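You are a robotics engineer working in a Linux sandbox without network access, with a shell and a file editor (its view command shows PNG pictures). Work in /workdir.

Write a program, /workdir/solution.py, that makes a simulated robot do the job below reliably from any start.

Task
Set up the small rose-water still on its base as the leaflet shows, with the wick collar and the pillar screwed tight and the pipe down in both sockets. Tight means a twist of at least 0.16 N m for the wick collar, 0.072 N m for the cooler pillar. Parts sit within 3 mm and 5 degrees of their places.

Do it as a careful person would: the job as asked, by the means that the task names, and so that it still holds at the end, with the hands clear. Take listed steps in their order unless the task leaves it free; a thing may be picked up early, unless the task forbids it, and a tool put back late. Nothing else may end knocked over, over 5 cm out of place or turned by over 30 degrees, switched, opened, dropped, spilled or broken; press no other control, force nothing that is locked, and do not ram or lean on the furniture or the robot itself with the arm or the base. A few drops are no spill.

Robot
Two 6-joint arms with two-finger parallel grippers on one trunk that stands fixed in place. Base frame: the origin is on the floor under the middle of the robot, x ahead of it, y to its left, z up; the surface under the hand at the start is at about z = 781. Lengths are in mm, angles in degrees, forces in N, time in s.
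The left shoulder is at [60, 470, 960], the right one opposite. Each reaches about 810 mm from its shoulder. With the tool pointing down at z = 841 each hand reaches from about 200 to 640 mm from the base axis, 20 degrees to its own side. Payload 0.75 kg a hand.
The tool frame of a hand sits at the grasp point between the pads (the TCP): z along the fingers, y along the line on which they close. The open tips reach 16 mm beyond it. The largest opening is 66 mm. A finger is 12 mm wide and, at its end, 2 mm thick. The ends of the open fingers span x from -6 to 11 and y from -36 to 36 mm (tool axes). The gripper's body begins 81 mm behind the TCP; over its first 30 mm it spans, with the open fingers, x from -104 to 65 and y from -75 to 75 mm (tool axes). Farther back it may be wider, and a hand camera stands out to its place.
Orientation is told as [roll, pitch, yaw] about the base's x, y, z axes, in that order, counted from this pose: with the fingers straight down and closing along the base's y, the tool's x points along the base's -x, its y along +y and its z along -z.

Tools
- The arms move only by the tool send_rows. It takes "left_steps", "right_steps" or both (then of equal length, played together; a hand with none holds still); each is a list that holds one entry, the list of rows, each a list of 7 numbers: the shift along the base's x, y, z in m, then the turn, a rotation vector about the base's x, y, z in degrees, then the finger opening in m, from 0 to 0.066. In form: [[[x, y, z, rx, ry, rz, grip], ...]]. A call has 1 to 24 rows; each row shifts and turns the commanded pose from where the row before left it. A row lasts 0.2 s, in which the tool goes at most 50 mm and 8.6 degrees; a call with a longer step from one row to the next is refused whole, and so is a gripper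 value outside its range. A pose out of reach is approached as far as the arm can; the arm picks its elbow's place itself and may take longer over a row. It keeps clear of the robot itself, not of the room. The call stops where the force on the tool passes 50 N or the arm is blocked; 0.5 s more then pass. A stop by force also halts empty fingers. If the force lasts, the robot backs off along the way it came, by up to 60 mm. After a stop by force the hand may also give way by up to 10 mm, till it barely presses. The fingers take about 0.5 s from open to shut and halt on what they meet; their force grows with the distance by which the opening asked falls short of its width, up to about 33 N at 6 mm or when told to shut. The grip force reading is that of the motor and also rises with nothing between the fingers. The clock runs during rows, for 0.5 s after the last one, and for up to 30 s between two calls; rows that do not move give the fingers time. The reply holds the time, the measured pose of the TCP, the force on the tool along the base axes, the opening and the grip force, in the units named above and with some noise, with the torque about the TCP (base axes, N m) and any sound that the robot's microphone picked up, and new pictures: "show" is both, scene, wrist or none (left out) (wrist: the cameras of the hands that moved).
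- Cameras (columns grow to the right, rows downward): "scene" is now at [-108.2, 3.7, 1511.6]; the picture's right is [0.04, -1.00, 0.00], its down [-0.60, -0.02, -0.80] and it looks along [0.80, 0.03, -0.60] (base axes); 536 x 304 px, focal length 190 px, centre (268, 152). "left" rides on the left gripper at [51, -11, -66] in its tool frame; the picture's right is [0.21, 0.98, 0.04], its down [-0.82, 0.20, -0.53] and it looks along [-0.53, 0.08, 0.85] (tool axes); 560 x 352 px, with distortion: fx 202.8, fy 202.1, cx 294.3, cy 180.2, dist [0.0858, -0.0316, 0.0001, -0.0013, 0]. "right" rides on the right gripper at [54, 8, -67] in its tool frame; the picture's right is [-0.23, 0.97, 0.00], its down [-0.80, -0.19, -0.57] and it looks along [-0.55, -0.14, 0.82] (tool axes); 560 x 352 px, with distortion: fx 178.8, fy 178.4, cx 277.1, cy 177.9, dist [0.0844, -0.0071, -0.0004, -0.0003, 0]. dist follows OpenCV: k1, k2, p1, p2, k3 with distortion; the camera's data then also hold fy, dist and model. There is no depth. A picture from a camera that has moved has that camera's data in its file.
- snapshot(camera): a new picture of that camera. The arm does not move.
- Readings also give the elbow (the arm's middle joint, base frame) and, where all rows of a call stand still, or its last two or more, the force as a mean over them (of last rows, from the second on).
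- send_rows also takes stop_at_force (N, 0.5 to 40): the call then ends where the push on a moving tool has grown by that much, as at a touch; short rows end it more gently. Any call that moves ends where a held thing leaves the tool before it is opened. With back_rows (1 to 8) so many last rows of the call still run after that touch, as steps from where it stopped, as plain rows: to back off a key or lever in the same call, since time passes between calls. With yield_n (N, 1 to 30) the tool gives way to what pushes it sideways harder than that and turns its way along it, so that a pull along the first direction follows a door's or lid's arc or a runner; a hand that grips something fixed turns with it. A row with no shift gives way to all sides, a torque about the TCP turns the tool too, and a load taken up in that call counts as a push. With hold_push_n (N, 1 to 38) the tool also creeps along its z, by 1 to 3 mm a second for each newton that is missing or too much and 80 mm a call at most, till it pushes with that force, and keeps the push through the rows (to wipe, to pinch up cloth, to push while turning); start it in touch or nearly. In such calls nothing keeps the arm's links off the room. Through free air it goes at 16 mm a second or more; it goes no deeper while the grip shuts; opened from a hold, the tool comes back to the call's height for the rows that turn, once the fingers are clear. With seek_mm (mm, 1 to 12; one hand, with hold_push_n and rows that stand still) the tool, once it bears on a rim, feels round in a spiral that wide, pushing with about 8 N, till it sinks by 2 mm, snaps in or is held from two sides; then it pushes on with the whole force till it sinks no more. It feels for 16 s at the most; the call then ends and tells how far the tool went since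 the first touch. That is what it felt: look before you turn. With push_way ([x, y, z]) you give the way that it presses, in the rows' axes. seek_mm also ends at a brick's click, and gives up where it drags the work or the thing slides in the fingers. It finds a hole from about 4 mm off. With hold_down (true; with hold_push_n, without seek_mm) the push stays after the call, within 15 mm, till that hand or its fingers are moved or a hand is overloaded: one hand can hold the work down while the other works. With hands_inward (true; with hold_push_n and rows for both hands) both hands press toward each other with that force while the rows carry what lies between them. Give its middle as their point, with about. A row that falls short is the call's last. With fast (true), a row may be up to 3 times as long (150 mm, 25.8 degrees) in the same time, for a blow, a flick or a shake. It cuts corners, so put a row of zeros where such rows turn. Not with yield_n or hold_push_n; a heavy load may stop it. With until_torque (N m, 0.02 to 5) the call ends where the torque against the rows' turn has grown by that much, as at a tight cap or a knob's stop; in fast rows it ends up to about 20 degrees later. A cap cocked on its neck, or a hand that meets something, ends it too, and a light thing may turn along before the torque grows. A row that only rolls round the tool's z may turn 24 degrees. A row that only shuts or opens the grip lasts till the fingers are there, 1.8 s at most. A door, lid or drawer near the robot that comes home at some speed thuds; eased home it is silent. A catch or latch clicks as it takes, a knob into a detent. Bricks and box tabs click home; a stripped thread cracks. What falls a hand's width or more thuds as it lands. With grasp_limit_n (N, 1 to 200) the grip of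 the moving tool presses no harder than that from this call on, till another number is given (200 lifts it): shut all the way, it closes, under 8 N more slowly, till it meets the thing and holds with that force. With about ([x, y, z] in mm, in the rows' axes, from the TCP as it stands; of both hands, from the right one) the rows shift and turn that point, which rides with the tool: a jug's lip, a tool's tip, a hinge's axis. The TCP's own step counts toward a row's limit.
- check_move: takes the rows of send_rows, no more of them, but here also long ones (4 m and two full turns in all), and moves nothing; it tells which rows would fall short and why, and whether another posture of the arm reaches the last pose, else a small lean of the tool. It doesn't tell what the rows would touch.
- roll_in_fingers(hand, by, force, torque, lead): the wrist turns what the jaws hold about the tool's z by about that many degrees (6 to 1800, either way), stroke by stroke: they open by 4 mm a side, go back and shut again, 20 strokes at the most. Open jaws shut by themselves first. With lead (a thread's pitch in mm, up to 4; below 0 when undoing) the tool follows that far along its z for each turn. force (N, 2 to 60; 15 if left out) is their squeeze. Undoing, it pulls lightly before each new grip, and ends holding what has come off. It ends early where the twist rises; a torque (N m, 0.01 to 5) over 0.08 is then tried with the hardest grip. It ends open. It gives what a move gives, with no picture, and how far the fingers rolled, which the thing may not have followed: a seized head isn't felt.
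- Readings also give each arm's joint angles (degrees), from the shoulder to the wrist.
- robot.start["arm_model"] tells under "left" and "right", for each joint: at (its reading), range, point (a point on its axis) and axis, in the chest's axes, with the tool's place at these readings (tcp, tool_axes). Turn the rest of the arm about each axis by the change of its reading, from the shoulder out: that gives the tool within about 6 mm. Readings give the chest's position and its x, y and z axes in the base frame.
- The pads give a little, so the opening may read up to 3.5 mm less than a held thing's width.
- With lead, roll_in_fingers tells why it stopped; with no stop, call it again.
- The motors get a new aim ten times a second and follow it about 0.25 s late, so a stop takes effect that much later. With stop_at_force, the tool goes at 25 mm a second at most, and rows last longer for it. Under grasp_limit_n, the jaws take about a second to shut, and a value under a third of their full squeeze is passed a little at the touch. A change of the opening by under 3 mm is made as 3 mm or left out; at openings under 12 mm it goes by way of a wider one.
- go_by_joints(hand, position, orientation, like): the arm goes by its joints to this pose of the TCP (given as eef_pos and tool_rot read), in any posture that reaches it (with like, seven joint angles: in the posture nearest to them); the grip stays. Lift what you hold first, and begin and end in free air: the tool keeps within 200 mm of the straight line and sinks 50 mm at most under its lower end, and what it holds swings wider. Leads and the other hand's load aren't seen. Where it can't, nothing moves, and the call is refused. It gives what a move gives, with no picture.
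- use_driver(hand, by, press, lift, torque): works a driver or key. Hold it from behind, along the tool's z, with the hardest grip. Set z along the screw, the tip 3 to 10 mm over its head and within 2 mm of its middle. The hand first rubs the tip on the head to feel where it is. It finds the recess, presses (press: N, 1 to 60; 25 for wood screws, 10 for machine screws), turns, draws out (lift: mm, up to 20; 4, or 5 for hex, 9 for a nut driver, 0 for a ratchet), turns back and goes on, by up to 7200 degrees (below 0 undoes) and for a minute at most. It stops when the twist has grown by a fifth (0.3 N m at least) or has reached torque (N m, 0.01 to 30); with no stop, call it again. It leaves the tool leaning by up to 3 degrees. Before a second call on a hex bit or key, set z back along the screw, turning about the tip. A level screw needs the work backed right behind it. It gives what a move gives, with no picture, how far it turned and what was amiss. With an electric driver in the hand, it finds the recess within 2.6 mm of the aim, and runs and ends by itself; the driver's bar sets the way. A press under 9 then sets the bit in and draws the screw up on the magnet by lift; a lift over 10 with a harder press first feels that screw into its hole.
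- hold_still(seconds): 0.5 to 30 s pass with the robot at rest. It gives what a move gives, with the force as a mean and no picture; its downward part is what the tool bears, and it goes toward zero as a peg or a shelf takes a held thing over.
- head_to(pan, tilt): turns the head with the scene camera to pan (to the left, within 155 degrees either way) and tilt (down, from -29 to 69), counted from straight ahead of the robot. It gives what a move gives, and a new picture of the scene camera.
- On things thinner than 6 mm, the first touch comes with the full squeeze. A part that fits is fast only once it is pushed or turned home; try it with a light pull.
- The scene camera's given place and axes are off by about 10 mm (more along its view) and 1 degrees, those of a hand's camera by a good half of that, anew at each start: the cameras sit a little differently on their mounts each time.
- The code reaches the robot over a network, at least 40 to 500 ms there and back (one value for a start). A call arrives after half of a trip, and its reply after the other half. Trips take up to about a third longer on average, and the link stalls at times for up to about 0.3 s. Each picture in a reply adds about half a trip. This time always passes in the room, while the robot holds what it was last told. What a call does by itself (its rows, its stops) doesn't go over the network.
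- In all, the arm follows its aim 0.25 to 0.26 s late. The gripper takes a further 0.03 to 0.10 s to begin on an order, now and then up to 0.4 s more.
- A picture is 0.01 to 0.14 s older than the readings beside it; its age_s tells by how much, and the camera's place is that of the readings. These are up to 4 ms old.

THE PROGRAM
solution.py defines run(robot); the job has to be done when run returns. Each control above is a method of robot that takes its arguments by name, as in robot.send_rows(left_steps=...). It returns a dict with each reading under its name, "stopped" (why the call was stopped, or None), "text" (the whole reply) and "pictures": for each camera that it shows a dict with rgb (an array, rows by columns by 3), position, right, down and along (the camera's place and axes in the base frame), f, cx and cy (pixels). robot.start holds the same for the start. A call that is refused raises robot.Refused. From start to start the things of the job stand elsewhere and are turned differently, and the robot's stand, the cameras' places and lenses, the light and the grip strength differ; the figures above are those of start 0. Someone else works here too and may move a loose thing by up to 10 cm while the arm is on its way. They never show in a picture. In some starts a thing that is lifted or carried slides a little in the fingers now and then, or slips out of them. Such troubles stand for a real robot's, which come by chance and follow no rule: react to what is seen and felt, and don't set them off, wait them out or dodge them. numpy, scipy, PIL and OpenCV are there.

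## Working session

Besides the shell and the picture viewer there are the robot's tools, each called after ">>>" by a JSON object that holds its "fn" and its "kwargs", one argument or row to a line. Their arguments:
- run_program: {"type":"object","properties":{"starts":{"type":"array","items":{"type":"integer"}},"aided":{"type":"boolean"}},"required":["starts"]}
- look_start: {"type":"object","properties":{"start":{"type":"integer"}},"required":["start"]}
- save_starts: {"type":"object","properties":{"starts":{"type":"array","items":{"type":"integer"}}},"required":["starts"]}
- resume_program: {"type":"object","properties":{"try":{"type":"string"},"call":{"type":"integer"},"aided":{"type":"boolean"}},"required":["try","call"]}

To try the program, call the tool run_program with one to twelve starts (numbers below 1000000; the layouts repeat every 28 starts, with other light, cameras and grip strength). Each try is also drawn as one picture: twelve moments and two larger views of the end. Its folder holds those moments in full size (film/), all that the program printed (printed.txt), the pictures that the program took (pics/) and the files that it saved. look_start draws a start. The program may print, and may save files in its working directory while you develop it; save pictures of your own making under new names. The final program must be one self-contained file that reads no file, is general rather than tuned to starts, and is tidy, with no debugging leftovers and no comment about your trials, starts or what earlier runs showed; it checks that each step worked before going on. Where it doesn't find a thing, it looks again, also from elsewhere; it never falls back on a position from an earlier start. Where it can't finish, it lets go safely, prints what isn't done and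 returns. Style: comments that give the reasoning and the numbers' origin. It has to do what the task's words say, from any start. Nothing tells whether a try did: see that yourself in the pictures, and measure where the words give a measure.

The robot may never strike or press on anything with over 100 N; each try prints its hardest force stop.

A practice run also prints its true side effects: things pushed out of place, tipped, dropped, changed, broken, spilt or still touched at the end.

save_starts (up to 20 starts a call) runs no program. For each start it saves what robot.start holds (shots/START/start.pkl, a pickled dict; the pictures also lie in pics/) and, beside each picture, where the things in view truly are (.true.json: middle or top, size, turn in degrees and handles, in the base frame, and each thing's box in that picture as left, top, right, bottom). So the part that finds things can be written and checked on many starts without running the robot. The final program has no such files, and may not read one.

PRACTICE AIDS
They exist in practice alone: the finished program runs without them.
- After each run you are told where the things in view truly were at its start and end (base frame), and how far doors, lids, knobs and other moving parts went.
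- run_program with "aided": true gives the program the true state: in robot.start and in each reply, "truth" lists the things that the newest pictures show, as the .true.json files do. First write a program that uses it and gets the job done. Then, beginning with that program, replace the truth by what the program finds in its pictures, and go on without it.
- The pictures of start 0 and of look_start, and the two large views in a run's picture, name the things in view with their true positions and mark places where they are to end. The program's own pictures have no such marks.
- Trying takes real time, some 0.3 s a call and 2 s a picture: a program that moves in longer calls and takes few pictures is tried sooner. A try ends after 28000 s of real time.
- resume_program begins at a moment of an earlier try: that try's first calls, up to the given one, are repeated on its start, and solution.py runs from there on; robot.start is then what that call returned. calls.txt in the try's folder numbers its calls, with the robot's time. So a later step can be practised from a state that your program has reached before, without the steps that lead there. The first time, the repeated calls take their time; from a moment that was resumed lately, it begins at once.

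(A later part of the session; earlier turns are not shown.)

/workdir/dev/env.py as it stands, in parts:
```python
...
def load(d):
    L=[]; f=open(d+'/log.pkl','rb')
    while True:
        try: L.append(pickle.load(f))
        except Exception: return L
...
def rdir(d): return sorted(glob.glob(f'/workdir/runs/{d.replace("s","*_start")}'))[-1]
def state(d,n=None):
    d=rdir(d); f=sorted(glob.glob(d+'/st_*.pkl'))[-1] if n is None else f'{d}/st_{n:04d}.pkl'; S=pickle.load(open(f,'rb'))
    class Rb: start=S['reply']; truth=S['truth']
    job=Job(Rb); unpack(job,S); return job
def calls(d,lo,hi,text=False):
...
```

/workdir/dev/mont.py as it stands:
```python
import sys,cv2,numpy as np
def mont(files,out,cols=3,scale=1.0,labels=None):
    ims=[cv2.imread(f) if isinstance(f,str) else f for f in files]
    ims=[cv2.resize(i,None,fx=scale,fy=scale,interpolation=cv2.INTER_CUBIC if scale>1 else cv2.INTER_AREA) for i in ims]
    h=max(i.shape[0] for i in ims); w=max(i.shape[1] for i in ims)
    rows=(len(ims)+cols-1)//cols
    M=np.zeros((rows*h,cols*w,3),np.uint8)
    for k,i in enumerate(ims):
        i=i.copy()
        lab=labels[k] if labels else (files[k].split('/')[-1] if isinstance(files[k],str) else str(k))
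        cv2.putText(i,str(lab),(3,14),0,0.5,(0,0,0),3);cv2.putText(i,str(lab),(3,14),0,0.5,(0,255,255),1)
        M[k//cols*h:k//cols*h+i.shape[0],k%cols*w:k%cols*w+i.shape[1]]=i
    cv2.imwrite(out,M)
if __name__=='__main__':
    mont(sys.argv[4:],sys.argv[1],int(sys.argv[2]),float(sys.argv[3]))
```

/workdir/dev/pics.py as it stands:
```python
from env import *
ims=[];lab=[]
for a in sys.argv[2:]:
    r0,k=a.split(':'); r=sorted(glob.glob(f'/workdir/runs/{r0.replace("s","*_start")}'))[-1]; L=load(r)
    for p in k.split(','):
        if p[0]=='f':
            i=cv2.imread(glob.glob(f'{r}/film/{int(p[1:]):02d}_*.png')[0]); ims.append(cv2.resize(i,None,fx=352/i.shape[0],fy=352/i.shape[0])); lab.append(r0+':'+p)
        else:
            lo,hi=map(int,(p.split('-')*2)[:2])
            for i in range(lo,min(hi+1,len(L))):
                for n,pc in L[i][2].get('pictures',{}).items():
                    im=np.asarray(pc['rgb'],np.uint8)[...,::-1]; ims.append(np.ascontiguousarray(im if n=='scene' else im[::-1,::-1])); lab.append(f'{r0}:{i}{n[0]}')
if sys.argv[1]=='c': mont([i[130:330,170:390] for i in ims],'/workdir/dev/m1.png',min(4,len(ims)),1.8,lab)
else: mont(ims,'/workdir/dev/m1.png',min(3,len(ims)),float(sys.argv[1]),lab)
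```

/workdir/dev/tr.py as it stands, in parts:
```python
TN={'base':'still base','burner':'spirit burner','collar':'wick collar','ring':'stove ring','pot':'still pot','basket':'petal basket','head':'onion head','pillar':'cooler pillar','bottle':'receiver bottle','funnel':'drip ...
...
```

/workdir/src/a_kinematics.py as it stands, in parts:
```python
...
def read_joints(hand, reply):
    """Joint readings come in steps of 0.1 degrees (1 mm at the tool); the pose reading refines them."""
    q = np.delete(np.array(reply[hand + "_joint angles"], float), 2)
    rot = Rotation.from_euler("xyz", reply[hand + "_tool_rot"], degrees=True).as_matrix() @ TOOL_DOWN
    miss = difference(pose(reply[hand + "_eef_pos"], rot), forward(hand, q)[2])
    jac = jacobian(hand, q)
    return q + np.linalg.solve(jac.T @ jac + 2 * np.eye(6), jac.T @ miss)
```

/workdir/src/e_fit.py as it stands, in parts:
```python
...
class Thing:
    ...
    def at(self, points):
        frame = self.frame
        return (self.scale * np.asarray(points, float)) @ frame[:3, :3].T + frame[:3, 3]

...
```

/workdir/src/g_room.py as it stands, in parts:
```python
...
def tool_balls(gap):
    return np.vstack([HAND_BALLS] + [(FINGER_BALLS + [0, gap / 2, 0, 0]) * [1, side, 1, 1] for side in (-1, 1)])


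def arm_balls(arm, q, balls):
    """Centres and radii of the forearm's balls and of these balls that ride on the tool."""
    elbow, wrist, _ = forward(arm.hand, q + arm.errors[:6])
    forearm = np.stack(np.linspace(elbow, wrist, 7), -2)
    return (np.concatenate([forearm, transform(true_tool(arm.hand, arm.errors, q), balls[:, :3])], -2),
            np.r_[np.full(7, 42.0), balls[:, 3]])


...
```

>>> {"fn": "run_program", "kwargs": {
  "starts": [19,22,23,25,26,16,1,2,8,10],
  "aided": true
}}

```text
start 19: the program ran to its end; ended at 1304 s after 942 calls; force stops 0; side effects: none; picture: runs/042_start19/film.png
truly, at the start (base frame, mm): still base middle [556.0, -14.0, 794.0], turned -66.0 degrees; spirit burner middle [386.0, 228.0, 816.0], turned -20.0 degrees; stove ring middle [397.0, 382.0, 833.0], turned -89.0 degrees; still pot middle [524.0, 407.0, 841.0], turned -69.0 degrees; petal basket middle [470.0, 286.0, 828.0], turned 85.0 degrees; onion head middle [599.0, 324.0, 839.0], turned 8.0 degrees; receiver bottle middle [496.0, -401.0, 836.0], turned 23.0 degrees; drip funnel middle [446.0, -289.0, 803.0], turned -132.0 degrees; cooler drum middle [551.0, -274.0, 831.0], turned -79.0 degrees; swan neck pipe middle [666.0, -311.0, 823.0], turned -79.0 degrees; wick collar middle [456.0, -338.0, 812.0], turned 79.0 degrees; cooler pillar middle [608.0, -396.0, 862.0], turned 178.0 degrees; still pot board middle [479.0, 356.0, 788.0], turned -71.0 degrees; still cooler board middle [557.0, -332.0, 802.0], turned -79.0 degrees
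truly, at the end (base frame, mm): still base middle [558.0, -20.0, 794.0], turned -66.0 degrees; spirit burner middle [529.0, 46.0, 807.0], turned 152.0 degrees; stove ring middle [528.0, 47.0, 832.0], turned -42.0 degrees; still pot middle [528.0, 47.0, 901.0], turned -136.0 degrees; onion head middle [528.0, 48.0, 974.0], turned -44.0 degrees; receiver bottle middle [595.0, -103.0, 827.0], turned 16.0 degrees; drip funnel middle [595.0, -103.0, 869.0], turned -177.0 degrees; cooler drum middle [611.0, -96.0, 944.0], turned -68.0 degrees; swan neck pipe middle [559.0, -28.0, 1013.0], turned -68.0 degrees; wick collar middle [529.0, 46.0, 829.0], turned -135.0 degrees; cooler pillar middle [645.0, -82.0, 878.0], turned -30.0 degrees; still pot board middle [479.0, 356.0, 788.0], turned -71.0 degrees; small green t-shirt middle [331.0, 713.0, 812.0], its own corners (two of the hem, then the upper outer ends) [[319.0, 662.0, 785.0], [313.0, 728.0, 784.0], [296.0, 794.0, 785.0], [379.0, 655.0, 785.0]], the middle of its top edge [336.0, 770.0, 805.0], 20% lying open; small wicker basket middle [326.0, 711.0, 815.0], turned -80.0 degrees; still cooler board middle [557.0, -332.0, 802.0], turned -79.0 degrees; saffron mortar middle [561.0, 670.0, 811.0], turned -80.0 degrees
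truly, parts that move: kitchen scale tare button slides from 0 (shut) to 2 (open) mm: -0 at the start, -0 to -0 on the way, -0 at the end
The still is set up.

start 22: the program ran to its end; ended at 1636 s after 1027 calls; force stops 0; side effects: none; picture: runs/042_start22/film.png
truly, at the start (base frame, mm): still base middle [593.0, -71.0, 801.0], turned -93.0 degrees; spirit burner middle [595.0, 195.0, 825.0], turned -100.0 degrees; stove ring middle [516.0, 307.0, 841.0], turned 31.0 degrees; still pot middle [692.0, 287.0, 848.0], turned -156.0 degrees; petal basket middle [508.0, 192.0, 836.0], turned 110.0 degrees; onion head middle [714.0, 169.0, 846.0], turned -53.0 degrees; receiver bottle middle [363.0, -444.0, 842.0], turned -8.0 degrees; drip funnel middle [321.0, -322.0, 804.0], turned -64.0 degrees; cooler drum middle [483.0, -325.0, 836.0], turned -101.0 degrees; swan neck pipe middle [575.0, -400.0, 829.0], turned -101.0 degrees; wick collar middle [358.0, -353.0, 818.0], turned -73.0 degrees; cooler pillar middle [492.0, -456.0, 867.0], turned 4.0 degrees; small green t-shirt middle [612.0, 669.0, 819.0], its own corners (two of the hem, then the upper outer ends) [[583.0, 625.0, 792.0], [601.0, 689.0, 792.0], [608.0, 757.0, 792.0], [636.0, 597.0, 792.0]], the middle of its top edge [637.0, 720.0, 812.0], 20% lying open; small wicker basket middle [606.0, 668.0, 822.0], turned -101.0 degrees; still cooler board middle [468.0, -380.0, 808.0], turned -101.0 degrees; saffron mortar middle [766.0, 597.0, 819.0], turned -60.0 degrees
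truly, at the end (base frame, mm): still base middle [571.0, -49.0, 801.0], turned -83.0 degrees; spirit burner middle [562.0, 20.0, 814.0], turned 141.0 degrees; stove ring middle [562.0, 20.0, 837.0], turned 115.0 degrees; still pot middle [563.0, 21.0, 905.0], turned 167.0 degrees; onion head middle [563.0, 21.0, 977.0], turned -68.0 degrees; receiver bottle middle [583.0, -137.0, 833.0], turned 111.0 degrees; drip funnel middle [583.0, -137.0, 874.0], turned -9.0 degrees; cooler drum middle [600.0, -135.0, 947.0], turned -84.0 degrees; swan neck pipe middle [571.0, -58.0, 1014.0], turned -84.0 degrees; wick collar middle [562.0, 20.0, 835.0], turned -75.0 degrees; cooler pillar middle [636.0, -131.0, 883.0], turned -58.0 degrees; still cooler board middle [468.0, -380.0, 808.0], turned -101.0 degrees; small green t-shirt middle [612.0, 669.0, 819.0], its own corners (two of the hem, then the upper outer ends) [[583.0, 625.0, 792.0], [601.0, 689.0, 792.0], [608.0, 757.0, 792.0], [636.0, 597.0, 792.0]], the middle of its top edge [637.0, 720.0, 812.0], 20% lying open
truly, parts that move: kitchen scale tare button slides from 0 (shut) to 2 (open) mm: -0 at the start, -0 to -0 on the way, -0 at the end
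Starting over with the collar: the burner has slipped out of the fingers.
The still is set up.

start 23: the program ran to its end; ended at 2058 s after 1002 calls; force stops 0; side effects: none; picture: runs/042_start23/film.png
truly, at the start (base frame, mm): still base middle [570.0, -91.0, 797.0], turned -101.0 degrees; spirit burner middle [513.0, 147.0, 823.0], turned -55.0 degrees; stove ring middle [455.0, 318.0, 839.0], turned 104.0 degrees; still pot middle [611.0, 267.0, 846.0], turned 29.0 degrees; petal basket middle [429.0, 173.0, 834.0], turned 10.0 degrees; onion head middle [617.0, 141.0, 844.0], turned 7.0 degrees; receiver bottle middle [407.0, -486.0, 839.0], turned 148.0 degrees; drip funnel middle [410.0, -346.0, 806.0], turned -135.0 degrees; cooler drum middle [512.0, -369.0, 833.0], turned -100.0 degrees; swan neck pipe middle [605.0, -445.0, 826.0], turned -100.0 degrees; wick collar middle [387.0, -406.0, 815.0], turned -91.0 degrees; cooler pillar middle [522.0, -502.0, 865.0], turned -20.0 degrees; small green t-shirt middle [535.0, 640.0, 816.0], its own corners (two of the hem, then the upper outer ends) [[512.0, 593.0, 788.0], [521.0, 659.0, 788.0], [519.0, 727.0, 788.0], [569.0, 573.0, 788.0]], the middle of its top edge [553.0, 694.0, 809.0], 20% lying open; still cooler board middle [497.0, -425.0, 805.0], turned -100.0 degrees; small wicker basket middle [530.0, 639.0, 818.0], turned -93.0 degrees; leaflet middle [800.0, -361.0, 914.0], turned -96.0 degrees
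truly, at the end (base frame, mm): still base middle [545.0, -65.0, 797.0], turned -90.0 degrees; spirit burner middle [546.0, 6.0, 810.0], turned -89.0 degrees; stove ring middle [545.0, 6.0, 834.0], turned -159.0 degrees; still pot middle [546.0, 5.0, 903.0], turned -39.0 degrees; petal basket middle [546.0, 5.0, 929.0], turned -64.0 degrees; onion head middle [948.0, -95.0, 810.0], turned -44.0 degrees; receiver bottle middle [407.0, -486.0, 839.0], turned 148.0 degrees; drip funnel middle [410.0, -346.0, 806.0], turned -135.0 degrees; cooler drum middle [512.0, -369.0, 833.0], turned -100.0 degrees; swan neck pipe middle [605.0, -445.0, 826.0], turned -100.0 degrees; wick collar middle [546.0, 6.0, 832.0], turned -5.0 degrees; cooler pillar middle [600.0, -156.0, 883.0], turned -179.0 degrees; still cooler board middle [497.0, -425.0, 805.0], turned -100.0 degrees; small green t-shirt middle [535.0, 640.0, 816.0], its own corners (two of the hem, then the upper outer ends) [[512.0, 593.0, 788.0], [521.0, 659.0, 788.0], [519.0, 727.0, 788.0], [569.0, 573.0, 788.0]], the middle of its top edge [553.0, 694.0, 809.0], 20% lying open; small wicker basket middle [530.0, 639.0, 818.0], turned -93.0 degrees
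truly, parts that move: kitchen scale tare button slides from 0 (shut) to 2 (open) mm: -0 at the start, -0 to -0 on the way, -0 at the end
Starting over with the ring: the pot seems to have moved.
Starting over with the pillar: something was heard to fall.
Starting over with the pot: the left arm has no free way.
Starting over with the basket: no hand can bring the basket to its place.
Starting over with the basket: no hand can bring the basket to its place.
Starting over with the basket: no hand can bring the basket to its place.
Starting over with the basket: no hand can bring the basket to its place.
Starting over with the basket: no hand can bring the basket to its place.
Stopped: no hand can bring the basket to its place. Not done: seat the basket, seat the head, tighten the pillar, seat the bottle, seat the funnel, seat the drum, seat the pipe.

start 25: the program ran to its end; ended at 1715 s after 1136 calls; force stops 0; side effects: none; picture: runs/042_start25/film.png
truly, at the start (base frame, mm): still base middle [542.0, 38.0, 806.0], turned -77.0 degrees; spirit burner middle [399.0, 362.0, 831.0], turned 147.0 degrees; stove ring middle [451.0, 496.0, 847.0], turned -2.0 degrees; still pot middle [608.0, 396.0, 855.0], turned 7.0 degrees; petal basket middle [470.0, 316.0, 842.0], turned 127.0 degrees; onion head middle [545.0, 286.0, 853.0], turned -147.0 degrees; receiver bottle middle [389.0, -378.0, 849.0], turned -16.0 degrees; drip funnel middle [380.0, -218.0, 815.0], turned -87.0 degrees; cooler drum middle [487.0, -220.0, 843.0], turned -88.0 degrees; swan neck pipe middle [596.0, -275.0, 835.0], turned -88.0 degrees; wick collar middle [380.0, -306.0, 824.0], turned 48.0 degrees; cooler pillar middle [525.0, -350.0, 875.0], turned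 64.0 degrees; still cooler board middle [484.0, -278.0, 814.0], turned -88.0 degrees; still pot board middle [508.0, 396.0, 801.0], turned -115.0 degrees
truly, at the end (base frame, mm): still base middle [543.0, 35.0, 806.0], turned -76.0 degrees; spirit burner middle [526.0, 106.0, 820.0], turned -169.0 degrees; stove ring middle [526.0, 106.0, 844.0], turned -107.0 degrees; still pot middle [527.0, 106.0, 914.0], turned -34.0 degrees; onion head middle [526.0, 107.0, 988.0], turned 171.0 degrees; receiver bottle middle [566.0, -53.0, 839.0], turned -87.0 degrees; drip funnel middle [566.0, -54.0, 881.0], turned -33.0 degrees; cooler drum middle [584.0, -49.0, 957.0], turned -76.0 degrees; swan neck pipe middle [545.0, 27.0, 1027.0], turned -77.0 degrees; cooler pillar middle [621.0, -41.0, 891.0], turned -169.0 degrees; still pot board middle [508.0, 396.0, 801.0], turned -115.0 degrees; still cooler board middle [484.0, -277.0, 814.0], turned -88.0 degrees; small green t-shirt middle [368.0, 777.0, 824.0], its own corners (two of the hem, then the upper outer ends) [[351.0, 728.0, 797.0], [352.0, 793.0, 796.0], [342.0, 861.0, 797.0], [410.0, 714.0, 797.0]], the middle of its top edge [379.0, 833.0, 817.0], 20% lying open; small wicker basket middle [363.0, 775.0, 827.0], turned -86.0 degrees
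truly, parts that move: kitchen scale tare button slides from 0 (shut) to 2 (open) mm: -0 at the start, -0 to -0 on the way, -0 at the end
The still is set up.

start 26: the program ran to its end; ended at 1243 s after 651 calls; force stops 0; side effects: none; picture: runs/042_start26/film.png
truly, at the start (base frame, mm): still base middle [596.0, -31.0, 797.0], turned -106.0 degrees; spirit burner middle [496.0, 258.0, 821.0], turned -95.0 degrees; stove ring middle [515.0, 388.0, 837.0], turned -104.0 degrees; still pot middle [699.0, 384.0, 845.0], turned 69.0 degrees; petal basket middle [600.0, 238.0, 833.0], turned 136.0 degrees; onion head middle [684.0, 246.0, 843.0], turned 34.0 degrees; receiver bottle middle [422.0, -374.0, 839.0], turned 150.0 degrees; drip funnel middle [354.0, -227.0, 800.0], turned 30.0 degrees; cooler drum middle [522.0, -277.0, 833.0], turned -100.0 degrees; swan neck pipe middle [615.0, -351.0, 825.0], turned -100.0 degrees; wick collar middle [392.0, -302.0, 815.0], turned -170.0 degrees; cooler pillar middle [533.0, -408.0, 864.0], turned -99.0 degrees; still cooler board middle [508.0, -332.0, 805.0], turned -100.0 degrees; still pot board middle [615.0, 329.0, 792.0], turned -101.0 degrees
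truly, at the end (base frame, mm): still base middle [575.0, -12.0, 797.0], turned -101.0 degrees; spirit burner middle [419.0, 0.0, 799.0], turned -2.0 degrees; stove ring middle [515.0, 388.0, 837.0], turned -104.0 degrees; still pot middle [699.0, 384.0, 845.0], turned 69.0 degrees; onion head middle [684.0, 246.0, 843.0], turned 34.0 degrees; receiver bottle middle [422.0, -374.0, 839.0], turned 150.0 degrees; drip funnel middle [354.0, -227.0, 800.0], turned 30.0 degrees; cooler drum middle [522.0, -277.0, 833.0], turned -100.0 degrees; swan neck pipe middle [615.0, -351.0, 825.0], turned -100.0 degrees; wick collar middle [392.0, -302.0, 815.0], turned -170.0 degrees; cooler pillar middle [533.0, -408.0, 864.0], turned -99.0 degrees; still cooler board middle [508.0, -332.0, 805.0], turned -100.0 degrees; still pot board middle [615.0, 329.0, 792.0], turned -101.0 degrees
truly, parts that move: kitchen scale tare button slides from 0 (shut) to 2 (open) mm: -0 at the start, -0 to -0 on the way, -0 at the end
Starting over with the burner: the burner is not where it was.
Starting over with the burner: it is not clear how the burner lies in the fingers.
Starting over with the burner: it is not clear how the burner lies in the fingers.
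Starting over with the burner: it is not clear how the burner lies in the fingers.
Starting over with the burner: it is not clear how the burner lies in the fingers.
Stopped: the burner does not go into its seat. Not done: seat the burner, seat the collar, tighten the collar, seat the ring, seat the pot, seat the basket, seat the head, seat the pillar, tighten the pillar, seat the bottle, seat the funnel, seat the drum, seat the pipe.

start 16: the program ran to its end; ended at 1944 s after 1250 calls; force stops 0; side effects: none; picture: runs/042_start16/film.png
truly, at the start (base frame, mm): still base middle [547.0, 23.0, 804.0], turned -91.0 degrees; spirit burner middle [687.0, -174.0, 826.0], turned -172.0 degrees; stove ring middle [685.0, -337.0, 843.0], turned -41.0 degrees; still pot middle [530.0, -377.0, 851.0], turned 49.0 degrees; petal basket middle [598.0, -202.0, 838.0], turned 115.0 degrees; onion head middle [514.0, -237.0, 849.0], turned -56.0 degrees; receiver bottle middle [525.0, 495.0, 847.0], turned -178.0 degrees; drip funnel middle [411.0, -262.0, 807.0], turned -79.0 degrees; cooler drum middle [521.0, 349.0, 841.0], turned 122.0 degrees; swan neck pipe middle [393.0, 329.0, 828.0], turned 119.0 degrees; wick collar middle [587.0, 439.0, 822.0], turned -4.0 degrees; cooler pillar middle [417.0, 436.0, 873.0], turned 172.0 degrees; still cooler board middle [491.0, 399.0, 812.0], turned 125.0 degrees
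truly, at the end (base frame, mm): still base middle [546.0, 17.0, 804.0], turned -92.0 degrees; spirit burner middle [548.0, 90.0, 818.0], turned 107.0 degrees; stove ring middle [549.0, 91.0, 842.0], turned -19.0 degrees; still pot middle [549.0, 92.0, 912.0], turned 91.0 degrees; onion head middle [549.0, 92.0, 987.0], turned -110.0 degrees; receiver bottle middle [543.0, -76.0, 837.0], turned -96.0 degrees; drip funnel middle [543.0, -76.0, 880.0], turned -110.0 degrees; cooler drum middle [562.0, -76.0, 957.0], turned -94.0 degrees; swan neck pipe middle [544.0, 8.0, 1026.0], turned -93.0 degrees; cooler pillar middle [600.0, -78.0, 891.0], turned 60.0 degrees; still cooler board middle [491.0, 399.0, 812.0], turned 125.0 degrees; small green t-shirt middle [318.0, 735.0, 822.0], its own corners (two of the hem, then the upper outer ends) [[308.0, 684.0, 795.0], [300.0, 749.0, 794.0], [282.0, 815.0, 794.0], [368.0, 678.0, 794.0]], the middle of its top edge [322.0, 791.0, 815.0], 20% lying open; small wicker basket middle [313.0, 732.0, 825.0], turned -79.0 degrees; saffron mortar middle [549.0, 697.0, 821.0], turned -79.0 degrees; still pot board middle [593.0, -290.0, 798.0], turned 104.0 degrees
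truly, parts that move: kitchen scale tare button slides from 0 (shut) to 2 (open) mm: -0 at the start, -0 to -0 on the way, -0 at the end
Starting over with the pot: stopped in row 5 (left hand): the arm was blocked; the commanded pose is now the measured one.
Starting over with the pillar: the pillar has not come down tight.
The still is set up.

start 1: the program ran to its end; ended at 1469 s after 1013 calls; force stops 0; side effects: none; picture: runs/042_start1/film.png
truly, at the start (base frame, mm): still base middle [511.0, -31.0, 800.0], turned -71.0 degrees; spirit burner middle [300.0, 228.0, 823.0], turned -106.0 degrees; stove ring middle [303.0, 344.0, 838.0], turned 100.0 degrees; still pot middle [477.0, 352.0, 846.0], turned -1.0 degrees; petal basket middle [426.0, 200.0, 834.0], turned 100.0 degrees; onion head middle [512.0, 251.0, 844.0], turned 154.0 degrees; receiver bottle middle [442.0, -456.0, 841.0], turned 112.0 degrees; drip funnel middle [360.0, -300.0, 803.0], turned 148.0 degrees; cooler drum middle [530.0, -307.0, 835.0], turned -84.0 degrees; swan neck pipe middle [634.0, -361.0, 828.0], turned -89.0 degrees; wick collar middle [448.0, -362.0, 817.0], turned -113.0 degrees; cooler pillar middle [566.0, -432.0, 866.0], turned 123.0 degrees; still pot board middle [422.0, 293.0, 794.0], turned -84.0 degrees; still cooler board middle [527.0, -363.0, 807.0], turned -89.0 degrees
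truly, at the end (base frame, mm): still base middle [514.0, -34.0, 800.0], turned -71.0 degrees; stove ring middle [490.0, 31.0, 836.0], turned 87.0 degrees; still pot middle [490.0, 32.0, 903.0], turned -60.0 degrees; onion head middle [489.0, 32.0, 974.0], turned 110.0 degrees; receiver bottle middle [543.0, -117.0, 831.0], turned -125.0 degrees; drip funnel middle [544.0, -117.0, 872.0], turned 111.0 degrees; cooler drum middle [560.0, -111.0, 944.0], turned -72.0 degrees; swan neck pipe middle [514.0, -43.0, 1011.0], turned -71.0 degrees; cooler pillar middle [594.0, -100.0, 881.0], turned 46.0 degrees; still pot board middle [422.0, 293.0, 794.0], turned -84.0 degrees; small green t-shirt middle [333.0, 703.0, 819.0], its own corners (two of the hem, then the upper outer ends) [[319.0, 652.0, 791.0], [316.0, 718.0, 791.0], [301.0, 785.0, 791.0], [378.0, 643.0, 791.0]], the middle of its top edge [340.0, 759.0, 812.0], 20% lying open; still cooler board middle [527.0, -363.0, 807.0], turned -89.0 degrees; small wicker basket middle [327.0, 701.0, 821.0], turned -83.0 degrees; saffron mortar middle [561.0, 650.0, 818.0], turned -83.0 degrees
truly, parts that move: kitchen scale tare button slides from 0 (shut) to 2 (open) mm: -0 at the start, -0 to -0 on the way, -0 at the end
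Starting over with the drum: the drum has slipped out of the fingers.
The still is set up.

start 2: the program ran to its end; ended at 2428 s after 1600 calls; force stops 0; side effects: none; picture: runs/042_start2/film.png
truly, at the start (base frame, mm): still base middle [571.0, 68.0, 794.0], turned -64.0 degrees; spirit burner middle [604.0, -314.0, 818.0], turned -12.0 degrees; stove ring middle [530.0, -200.0, 834.0], turned 151.0 degrees; still pot middle [666.0, -171.0, 842.0], turned -112.0 degrees; petal basket middle [526.0, -329.0, 829.0], turned 129.0 degrees; onion head middle [681.0, -325.0, 840.0], turned 4.0 degrees; receiver bottle middle [393.0, 261.0, 836.0], turned -83.0 degrees; drip funnel middle [420.0, -253.0, 791.0], turned 21.0 degrees; cooler drum middle [451.0, 429.0, 830.0], turned -70.0 degrees; swan neck pipe middle [569.0, 410.0, 823.0], turned -70.0 degrees; wick collar middle [380.0, 325.0, 812.0], turned -8.0 degrees; cooler pillar middle [526.0, 319.0, 862.0], turned -92.0 degrees; still cooler board middle [467.0, 374.0, 802.0], turned -70.0 degrees; still pot board middle [604.0, -255.0, 789.0], turned -79.0 degrees
truly, at the end (base frame, mm): still base middle [559.0, 42.0, 794.0], turned -69.0 degrees; spirit burner middle [533.0, 109.0, 808.0], turned -98.0 degrees; stove ring middle [533.0, 109.0, 831.0], turned -165.0 degrees; still pot middle [534.0, 108.0, 900.0], turned -71.0 degrees; onion head middle [534.0, 107.0, 972.0], turned -8.0 degrees; receiver bottle middle [592.0, -42.0, 827.0], turned -102.0 degrees; drip funnel middle [592.0, -42.0, 868.0], turned -120.0 degrees; cooler drum middle [609.0, -36.0, 941.0], turned -68.0 degrees; swan neck pipe middle [562.0, 31.0, 1010.0], turned -70.0 degrees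; wick collar middle [533.0, 109.0, 829.0], turned 25.0 degrees; cooler pillar middle [643.0, -22.0, 877.0], turned -84.0 degrees; still cooler board middle [464.0, 373.0, 802.0], turned -70.0 degrees; small green t-shirt middle [319.0, 774.0, 813.0], its own corners (two of the hem, then the upper outer ends) [[310.0, 722.0, 786.0], [301.0, 788.0, 785.0], [280.0, 853.0, 785.0], [370.0, 718.0, 785.0]], the middle of its top edge [321.0, 831.0, 806.0], 20% lying open
truly, parts that move: kitchen scale tare button slides from 0 (shut) to 2 (open) mm: -0 at the start, -0 to -0 on the way, -0 at the end
Starting over with the pot: the pot has slipped out of the fingers.
Starting over with the pillar: a move would leave the right arm's reach.
The still is set up.

start 8: the program ran to its end; ended at 1379 s after 913 calls; force stops 0; side effects: none; picture: runs/042_start8/film.png
truly, at the start (base frame, mm): still base middle [479.0, 27.0, 806.0], turned -95.0 degrees; spirit burner middle [478.0, 292.0, 830.0], turned 14.0 degrees; stove ring middle [417.0, 407.0, 846.0], turned 56.0 degrees; still pot middle [565.0, 419.0, 853.0], turned 109.0 degrees; petal basket middle [369.0, 291.0, 841.0], turned -80.0 degrees; onion head middle [552.0, 295.0, 852.0], turned -122.0 degrees; receiver bottle middle [374.0, -349.0, 848.0], turned 177.0 degrees; drip funnel middle [296.0, -216.0, 809.0], turned -153.0 degrees; cooler drum middle [464.0, -233.0, 842.0], turned -86.0 degrees; swan neck pipe middle [572.0, -282.0, 834.0], turned -86.0 degrees; wick collar middle [370.0, -288.0, 823.0], turned 94.0 degrees; cooler pillar middle [507.0, -358.0, 873.0], turned 8.0 degrees; still pot board middle [490.0, 362.0, 801.0], turned -95.0 degrees; still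 cooler board middle [464.0, -290.0, 814.0], turned -86.0 degrees
truly, at the end (base frame, mm): still base middle [483.0, 26.0, 806.0], turned -94.0 degrees; stove ring middle [488.0, 98.0, 843.0], turned 74.0 degrees; still pot middle [488.0, 98.0, 911.0], turned 35.0 degrees; onion head middle [488.0, 99.0, 983.0], turned 173.0 degrees; receiver bottle middle [476.0, -63.0, 838.0], turned 170.0 degrees; drip funnel middle [476.0, -63.0, 879.0], turned -114.0 degrees; cooler drum middle [495.0, -64.0, 952.0], turned -96.0 degrees; swan neck pipe middle [481.0, 18.0, 1020.0], turned -95.0 degrees; cooler pillar middle [531.0, -67.0, 888.0], turned 167.0 degrees; still pot board middle [490.0, 362.0, 801.0], turned -95.0 degrees; still cooler board middle [464.0, -290.0, 814.0], turned -86.0 degrees; small green t-shirt middle [436.0, 771.0, 825.0], its own corners (two of the hem, then the upper outer ends) [[414.0, 724.0, 797.0], [422.0, 789.0, 797.0], [419.0, 857.0, 797.0], [471.0, 704.0, 797.0]], the middle of its top edge [453.0, 825.0, 818.0], 20% lying open; small wicker basket middle [431.0, 770.0, 827.0], turned -92.0 degrees
truly, parts that move: kitchen scale tare button slides from 0 (shut) to 2 (open) mm: -0 at the start, -0 to -0 on the way, -0 at the end
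The still is set up.

start 10: the program ran to its end; ended at 1829 s after 1163 calls; force stops 0; side effects: none; picture: runs/042_start10/film.png
truly, at the start (base frame, mm): still base middle [518.0, 142.0, 795.0], turned -111.0 degrees; spirit burner middle [444.0, 423.0, 820.0], turned -7.0 degrees; stove ring middle [501.0, 560.0, 837.0], turned -152.0 degrees; still pot middle [375.0, 558.0, 844.0], turned -5.0 degrees; petal basket middle [355.0, 439.0, 832.0], turned -104.0 degrees; onion head middle [547.0, 434.0, 842.0], turned 93.0 degrees; receiver bottle middle [441.0, -306.0, 838.0], turned -97.0 degrees; drip funnel middle [342.0, -123.0, 798.0], turned 141.0 degrees; cooler drum middle [521.0, -143.0, 832.0], turned -85.0 degrees; swan neck pipe middle [633.0, -192.0, 824.0], turned -85.0 degrees; wick collar middle [407.0, -206.0, 813.0], turned 19.0 degrees; cooler pillar middle [566.0, -271.0, 864.0], turned -168.0 degrees; still cooler board middle [521.0, -201.0, 803.0], turned -85.0 degrees
truly, at the end (base frame, mm): still base middle [518.0, 139.0, 795.0], turned -110.0 degrees; spirit burner middle [544.0, 208.0, 809.0], turned 1.0 degrees; stove ring middle [544.0, 208.0, 833.0], turned 102.0 degrees; still pot middle [545.0, 209.0, 903.0], turned -73.0 degrees; onion head middle [546.0, 209.0, 978.0], turned 14.0 degrees; receiver bottle middle [486.0, 52.0, 828.0], turned -13.0 degrees; drip funnel middle [486.0, 52.0, 871.0], turned 133.0 degrees; cooler drum middle [505.0, 48.0, 947.0], turned -114.0 degrees; swan neck pipe middle [515.0, 132.0, 1017.0], turned -112.0 degrees; cooler pillar middle [539.0, 32.0, 880.0], turned -85.0 degrees; still pot board middle [449.0, 518.0, 790.0], turned -85.0 degrees
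truly, parts that move: kitchen scale tare button slides from 0 (shut) to 2 (open) mm: -0 at the start, -0 to -0 on the way, -0 at the end
Starting over with the ring: the ring is not where it was.
Starting over with the pipe: the pipe does not sit right.
The still is set up.
```

```bash
cd /workdir; python3 dev/summ.py 042 23 26 | cut -c1-420 | head -24
```

```text
042_start23 end@1001 2031.9 
  [draw_nearer base@14] base [-21. 23. 0. 0. 0. 12.] 43.0 -0.0 14.5 right; base [-24. 26. -0. 0. -0. 11.] -3.0; 
  [seat burner@75] gone? pot 0.25 505; 
  [tighten collar@180] strokes 1200:0.67 1220:0.53 1240:0.68 sq30 n52; 
  [seat burner@309] inhand burner 0.32 578 [-1.2 0.1 -0.5 -0.1 0.4 0.3]; 
  [seat ring@346] gone? pot 0.09 1028; FAIL ring the pot seems to have moved 349; 
  [recover ring@349] review pot 0.11 4804 [ 2.1 0.1 -1.1 1.4 0.4 -0. ]; 
  [tighten pillar@589] SOUND 657 thud; FAIL pillar something was heard to fall 657; strokes 460:0.04 480:-0.01 500:-0.00 sq22 n25; 
  [recover pillar@657] review ring 0.25 7328 [-0.4 -0.3 2.4 -0.4 -1. -0. ]; review pot 0.49 6233 [-15.6 4.4 6.9 6.8 17.7 -0. ]; review head 0.31 2589 [ 0.2 1.8 -0.2 0.2 0.2 -0. ]; 
  [seat pot@707] route 0.0 [-3.5 4. ]; FAIL pot the left arm has no free way 718; 
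  [recover pot@718] route 0.23 [-3.4 4. ]; 
  [seat basket@769] FAIL basket no hand can bring the basket to its place 769; 
  [seat basket@817] FAIL basket no hand can bring the basket to its place 817; 
  [seat basket@863] FAIL basket no hand can bring the basket to its place 863; 
  [seat basket@909] FAIL basket no hand can bring the basket to its place 909; 
  [seat basket@955] FAIL basket no hand can bring the basket to its place 955; 
  [seat basket@1001] FAIL basket no hand can bring the basket to its place 1001; 
  [end@1001] FINAL head [ 101.4 403. -164.8] yaw 46 tilt 120; FINAL bottle [ 330.8 -138. 8.5] yaw -122 tilt 0; FINAL funnel [ 190.8 -135. -65.5] yaw -45 tilt 0; FINAL drum [ 213.8 -51.6 -112. ] yaw -10 tilt 0; FINAL pipe [ 370.6 60. -187.8] yaw -10 tilt 0;
042_start26 end@650 1242.6 
  [draw_nearer base@14] base [-20. 23. 0. 0. 0. 5.] 34.0 -1.0 18.9 left; base [-22. 19. 0. 0. -0. 5.] -0.0; 
  [seat burner@75] check burner 0.05 608 [ 0.8 0.3 0.5 -0. 0. 0. ]; FAIL burner the burner is not where it was 77; 
  [recover burner@77] review burner 0.09 3088 [-0.4 -1.1 1.9 -0.3 0.3 0. ]; 
  [seat burner@124] inhand burner 0.36 252 [ 0.1 0. 0. -0. 1.1 0. ]; inhand burner 0.37 513 [-0.4 -0.1 0.6 0.2 -0.5 0. ]; check burner 0.41 620 [-0.2 -0.2 -0.1 -0. -0. -0. ]; inhand burner 0.37 462 [ 0.2 0.2 -0.5 -0.1 0.2 0.1]; FAIL burner it is not clear how the burner lies in the fingers 208; 2 descents; 
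  [seat burner@234] FAIL burner it is not clear how the burner lies in the fingers 260; 
```

```bash
cd /workdir/dev; cat > t8.py <<'E'
from env import *
d=sys.argv[1]; L=load(rdir(d)); last=None
for i in range(int(sys.argv[2]),int(sys.argv[3])):
    n,a,r=L[i]; T={t['name']:t for t in r.get('truth') or []}
    s=' | '.join(f"{k} {np.array(T[TN[k]]['centre']).astype(int)} y{T[TN[k]]['yaw']:.0f} t{T[TN[k]]['tilt']}" for k in sys.argv[4].split(',') if TN[k] in T)
    if s!=last or r.get('heard'): print(i,r.get('time_s'),s,r.get('heard') or ''); last=s
E
python3 t8.py 042s23 530 662 base,ring,pot,basket,head | tr -s ' ' | tail -22; python3 - <<'E' | tr -s ' ' | cut -c1-150
from env import *
calls('042s23',653,658)
E
```

```text
530 1006.9 base [546 -64 797] y-90 t0 | ring [546 7 834] y-157 t0 | pot [546 8 903] y-61 t0 | basket [546 8 929] y-84 t0 | head [546 8 979] y-32 t2 
531 1008.0 base [546 -64 797] y-90 t0 | ring [546 7 834] y-157 t0 | pot [546 8 903] y-61 t0 | basket [546 8 929] y-84 t0 | head [548 7 978] y-32 t1 
532 1009.0 base [546 -64 797] y-90 t0 | ring [546 7 834] y-157 t0 | pot [546 8 903] y-61 t0 | basket [546 8 929] y-84 t0 | head [547 7 976] y-32 t1 
533 1010.1 base [546 -64 797] y-90 t0 | ring [546 7 834] y-157 t0 | pot [546 8 903] y-61 t0 | basket [546 8 929] y-84 t0 | head [548 7 976] y-32 t1 
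534 1011.5 base [546 -64 797] y-90 t0 | ring [546 7 834] y-157 t0 | pot [546 8 903] y-61 t0 | basket [546 8 929] y-84 t0 | head [547 8 975] y-32 t0 
578 1103.7 base [545 -65 797] y-90 t0 | ring [546 7 834] y-157 t0 | pot [546 8 903] y-61 t0 | basket [546 8 929] y-85 t0 | head [547 7 975] y-32 t0 
609 1160.3 base [546 -65 797] y-90 t0 | ring [546 7 834] y-157 t0 | pot [546 8 903] y-61 t0 | basket [546 8 929] y-85 t0 | head [547 7 975] y-32 t0 
613 1166.0 base [545 -65 797] y-90 t0 | ring [545 7 834] y-157 t0 | pot [546 7 903] y-61 t0 | basket [546 8 929] y-85 t0 | head [546 7 975] y-32 t0 
627 1188.1 base [545 -65 797] y-90 t0 | ring [545 7 834] y-157 t0 | pot [546 8 903] y-61 t0 | basket [546 8 929] y-85 t0 | head [546 7 975] y-32 t0 
637 1204.8 base [545 -65 797] y-90 t0 | ring [545 7 834] y-157 t0 | pot [546 7 903] y-61 t0 | basket [546 8 929] y-85 t0 | head [546 7 975] y-32 t0 
644 1217.7 base [544 -65 797] y-90 t0 | ring [545 7 834] y-157 t0 | pot [546 7 903] y-61 t0 | basket [546 8 929] y-85 t0 | head [546 7 975] y-32 t0 
646 1220.8 base [545 -65 797] y-90 t0 | ring [545 7 834] y-157 t0 | pot [546 7 903] y-61 t0 | basket [546 8 929] y-85 t0 | head [546 7 975] y-32 t0 
657 1239.2 base [545 -65 797] y-90 t0 | ring [544 6 834] y-159 t0 | pot [542 7 907] y-61 t20 | basket [551 4 931] y-85 t20 | head [949 -98 810] y-47 t120 thud
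658 1240.7 base [545 -65 797] y-90 t0 | ring [544 6 834] y-159 t0 | pot [542 7 907] y-61 t20 | basket [551 4 931] y-85 t20 | head [948 -95 810] y-44 t120 
653 snapshot 
654 r 1 [ 0. -0. 0.] [ 0. -0. 0.] 30 gap 30.8 1234.5 [ 600. -157. 919.] [ 19. 49. 48. 39. 70. -80.] F [-19. -6. -1.] 
655 r 2 [0. 0. 0.] [0. 0. 0.] 0 gap 15.9 1236.2 [ 601. -157. 920.] [ 19. 50. 47. 39. 71. -80.] F [-19. -6. 0.] 
656 r 3 [-3. 3. 23.] [ 2. -1. -20.] 0 gap 15.9 1237.7 [ 600. -158. 921.] [ 21. 40. 66. 38. 51. -67.] F [20. 8. -2.] 
657 r 3 [-0. 0. -1.] [ 2. 1. -20.] 0 gap 15.7 1239.2 [ 599. -157. 921.] [ 25. 34. 75. 27. 35. -43.] F [13. 5. -1.] 
658 r 2 [0. 0. 0.] [0. 0. 0.] 30 gap 29.7 1240.7 [ 598. -156. 920.] [ 26. 34. 76. 27. 34. -42.] F [ 9. 4. -4.] 
```

```bash
cd /workdir/dev; python3 - <<'E' | tr -s ' ' | cut -c1-190
from env import *
job=state('042s23',589); sc=job.scene; L=load(rdir('042s23'))
sk=cKDTree(np.vstack([sc.things[k].at(sc.things[k].shape.skin) for k in('head','pot','ring')]))
for i in (655,656,657):
    for a in job.arms:
        q=read_joints(a.hand,L[i][2]); c,r=arm_balls(a,q,tool_balls(30)); print(i,a.hand,(sk.query(c)[0]-r).min().round(),end='; ')
print(); print(L[657][2]['text'][-400:])
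print([ (t['name'],t['centre'],t['yaw']) for t in L[656][2]['truth'] if t['name'] in (TN['burner'],TN['collar'])])
E
python3 t8.py 034s1 0 2000 ring,pot,basket,head | tr -s ' ' | grep -B2 thud | head -5; python3 pics.py 0.9 042s23:653,660-664
```

```text
655 left 460.0; 655 right 105.0; 656 left 460.0; 656 right 101.0; 657 left 460.0; 657 right 99.0; 
.6, 5.2, -0.8]
right_ft_torque: [-0.01, 0.14, 0.14]
right_finger_gap: 15.7
right_grip_force: 18.1
right_joint angles: [25.3, 34.5, 0.0, 75.3, 27.2, 34.9, -42.6]
right_elbow: [258.1, -375.9, 1174.1]
right joints allow a turn about the tool's z of: [210.0, -130.0]
chest position: [0.1, 0.1, 960.1]
chest axes: [[1.0, 0.0, 0.0], [0.0, 1.0, 0.0], [0.0, 0.0, 1.0]]
head pan, tilt: [0.1, 47.9]
heard: thud
[('spirit burner', [546.0, 6.0, 810.0], -89.0), ('wick collar', [546.0, 6.0, 832.0], -5.0)]
502 767.2 ring [488 33 836] y130 t0 | pot [488 33 903] y-72 t0 | basket [488 33 928] y60 t0 | head [487 33 974] y109 t0 
508 777.9 ring [488 32 836] y130 t0 | pot [489 32 903] y-72 t0 | basket [488 32 928] y60 t0 | head [488 33 974] y109 t0 
509 781.9 ring [489 31 836] y131 t0 | pot [486 37 905] y-83 t55 | basket [476 55 918] y52 t55 | head [293 -59 33] y95 t120 thud, thud, thudTraceback (most recent call last):
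  File "/workdir/dev/t8.py", line 4, in <module>
    n,a,r=L[i]; T={t['name']:t for t in r.get('truth') or []}
          ~^^^
IndexError: list index out of range
```

View /workdir/dev/m1.png

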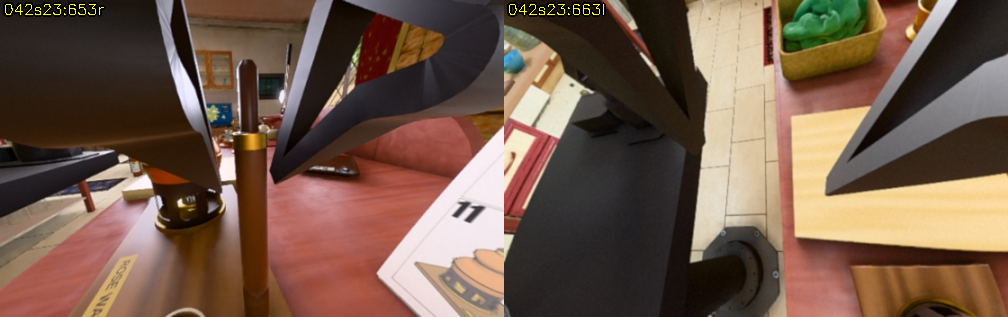

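```bash
cd /workdir; cp -r src old/src8; wc -l src/*; python3 dev/summ.py 042 26 | head -100
```

```text
   159 src/a_kinematics.py
   187 src/b_rig.py
   217 src/c_camera.py
   149 src/d_shapes.py
   188 src/e_fit.py
   281 src/f_scene.py
   121 src/g_room.py
   337 src/h_plan.py
   394 src/i_handling.py
   273 src/j_job.py
  2306 total
042_start26 end@650 1242.6 
  [draw_nearer base@14] base [-20. 23. 0. 0. 0. 5.] 34.0 -1.0 18.9 left; base [-22. 19. 0. 0. -0. 5.] -0.0; 
  [seat burner@75] check burner 0.05 608 [ 0.8 0.3 0.5 -0. 0. 0. ]; FAIL burner the burner is not where it was 77; 
  [recover burner@77] review burner 0.09 3088 [-0.4 -1.1 1.9 -0.3 0.3 0. ]; 
  [seat burner@124] inhand burner 0.36 252 [ 0.1 0. 0. -0. 1.1 0. ]; inhand burner 0.37 513 [-0.4 -0.1 0.6 0.2 -0.5 0. ]; check burner 0.41 620 [-0.2 -0.2 -0.1 -0. -0. -0. ]; inhand burner 0.37 462 [ 0.2 0.2 -0.5 -0.1 0.2 0.1]; FAIL burner it is not clear how the burner lies in the fingers 208; 2 descents; 
  [seat burner@234] FAIL burner it is not clear how the burner lies in the fingers 260; 
  [recover burner@260] inhand burner 0.36 463 [-0.2 0.2 0. -0.3 -0.5 0.2]; 
  [seat burner@324] check burner 0.41 619 [ 0.1 0.3 -0. -0. -0. -0. ]; inhand burner 0.36 486 [-0.3 -0.1 0.1 -0.1 -0.6 0. ]; FAIL burner it is not clear how the burner lies in the fingers 359; 
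  [seat burner@423] inhand burner 0.33 478 [-0.5 -0.1 0.3 -0.1 -0.4 0.1]; inhand burner 0.37 491 [ 1. -0.3 0.4 -0.1 0.1 0.1]; FAIL burner it is not clear how the burner lies in the fingers 472; 2 descents; 
  [seat burner@532] check burner 0.41 618 [ 0.2 -0.1 -0.3 -0. -0. 0. ]; inhand burner 0.37 481 [-0.4 0.2 0.2 -0.2 -1.4 0.1]; inhand burner 0.36 474 [-2.9 1.1 4.1 -2.3 4. -0.6]; inhand burner 0.31 497 [ 3.1 -0.6 1.4 1.8 -1. -1.5]; inhand burner 0.19 468 [-0.6 -0.4 -0.3 0.8 -1.7 -0.4]; FAIL burner the burner does not go into its seat 632; inhand burner 0.39 469 [ 2.5 -0.6 -5.3 3. -1.8 2.2]; 6 descents; 
  [end@650] FINAL burner [ 88.7 -155.4 -11.9] yaw 99 tilt 180; FINAL collar dist-seat 282.6 yaw -168 tilt 0/180; FINAL ring [-310.5 -135.2 2.4] yaw -3 tilt 0; FINAL pot [-341.7 46.2 -56.6] yaw 170 tilt 0; FINAL basket [-179.5 -23.2 -93.6] yaw -123 tilt 0; FINAL head [-203.3 57.8 -130.1] yaw 135 tilt 0; FINAL pillar [307.4 -20.6 -16. ] yaw 2 tilt 0; FINAL bottle [295.3 -81.1 8.8] yaw -109 tilt 0; FINAL funnel [ 163.9 -175.9 -70.8] yaw 131 tilt 0; FINAL drum [ 181. -19.9 -110.6] yaw 1 tilt 0; FINAL pipe [ 315.8 103.9 -186.7] yaw 1 tilt 0;
```

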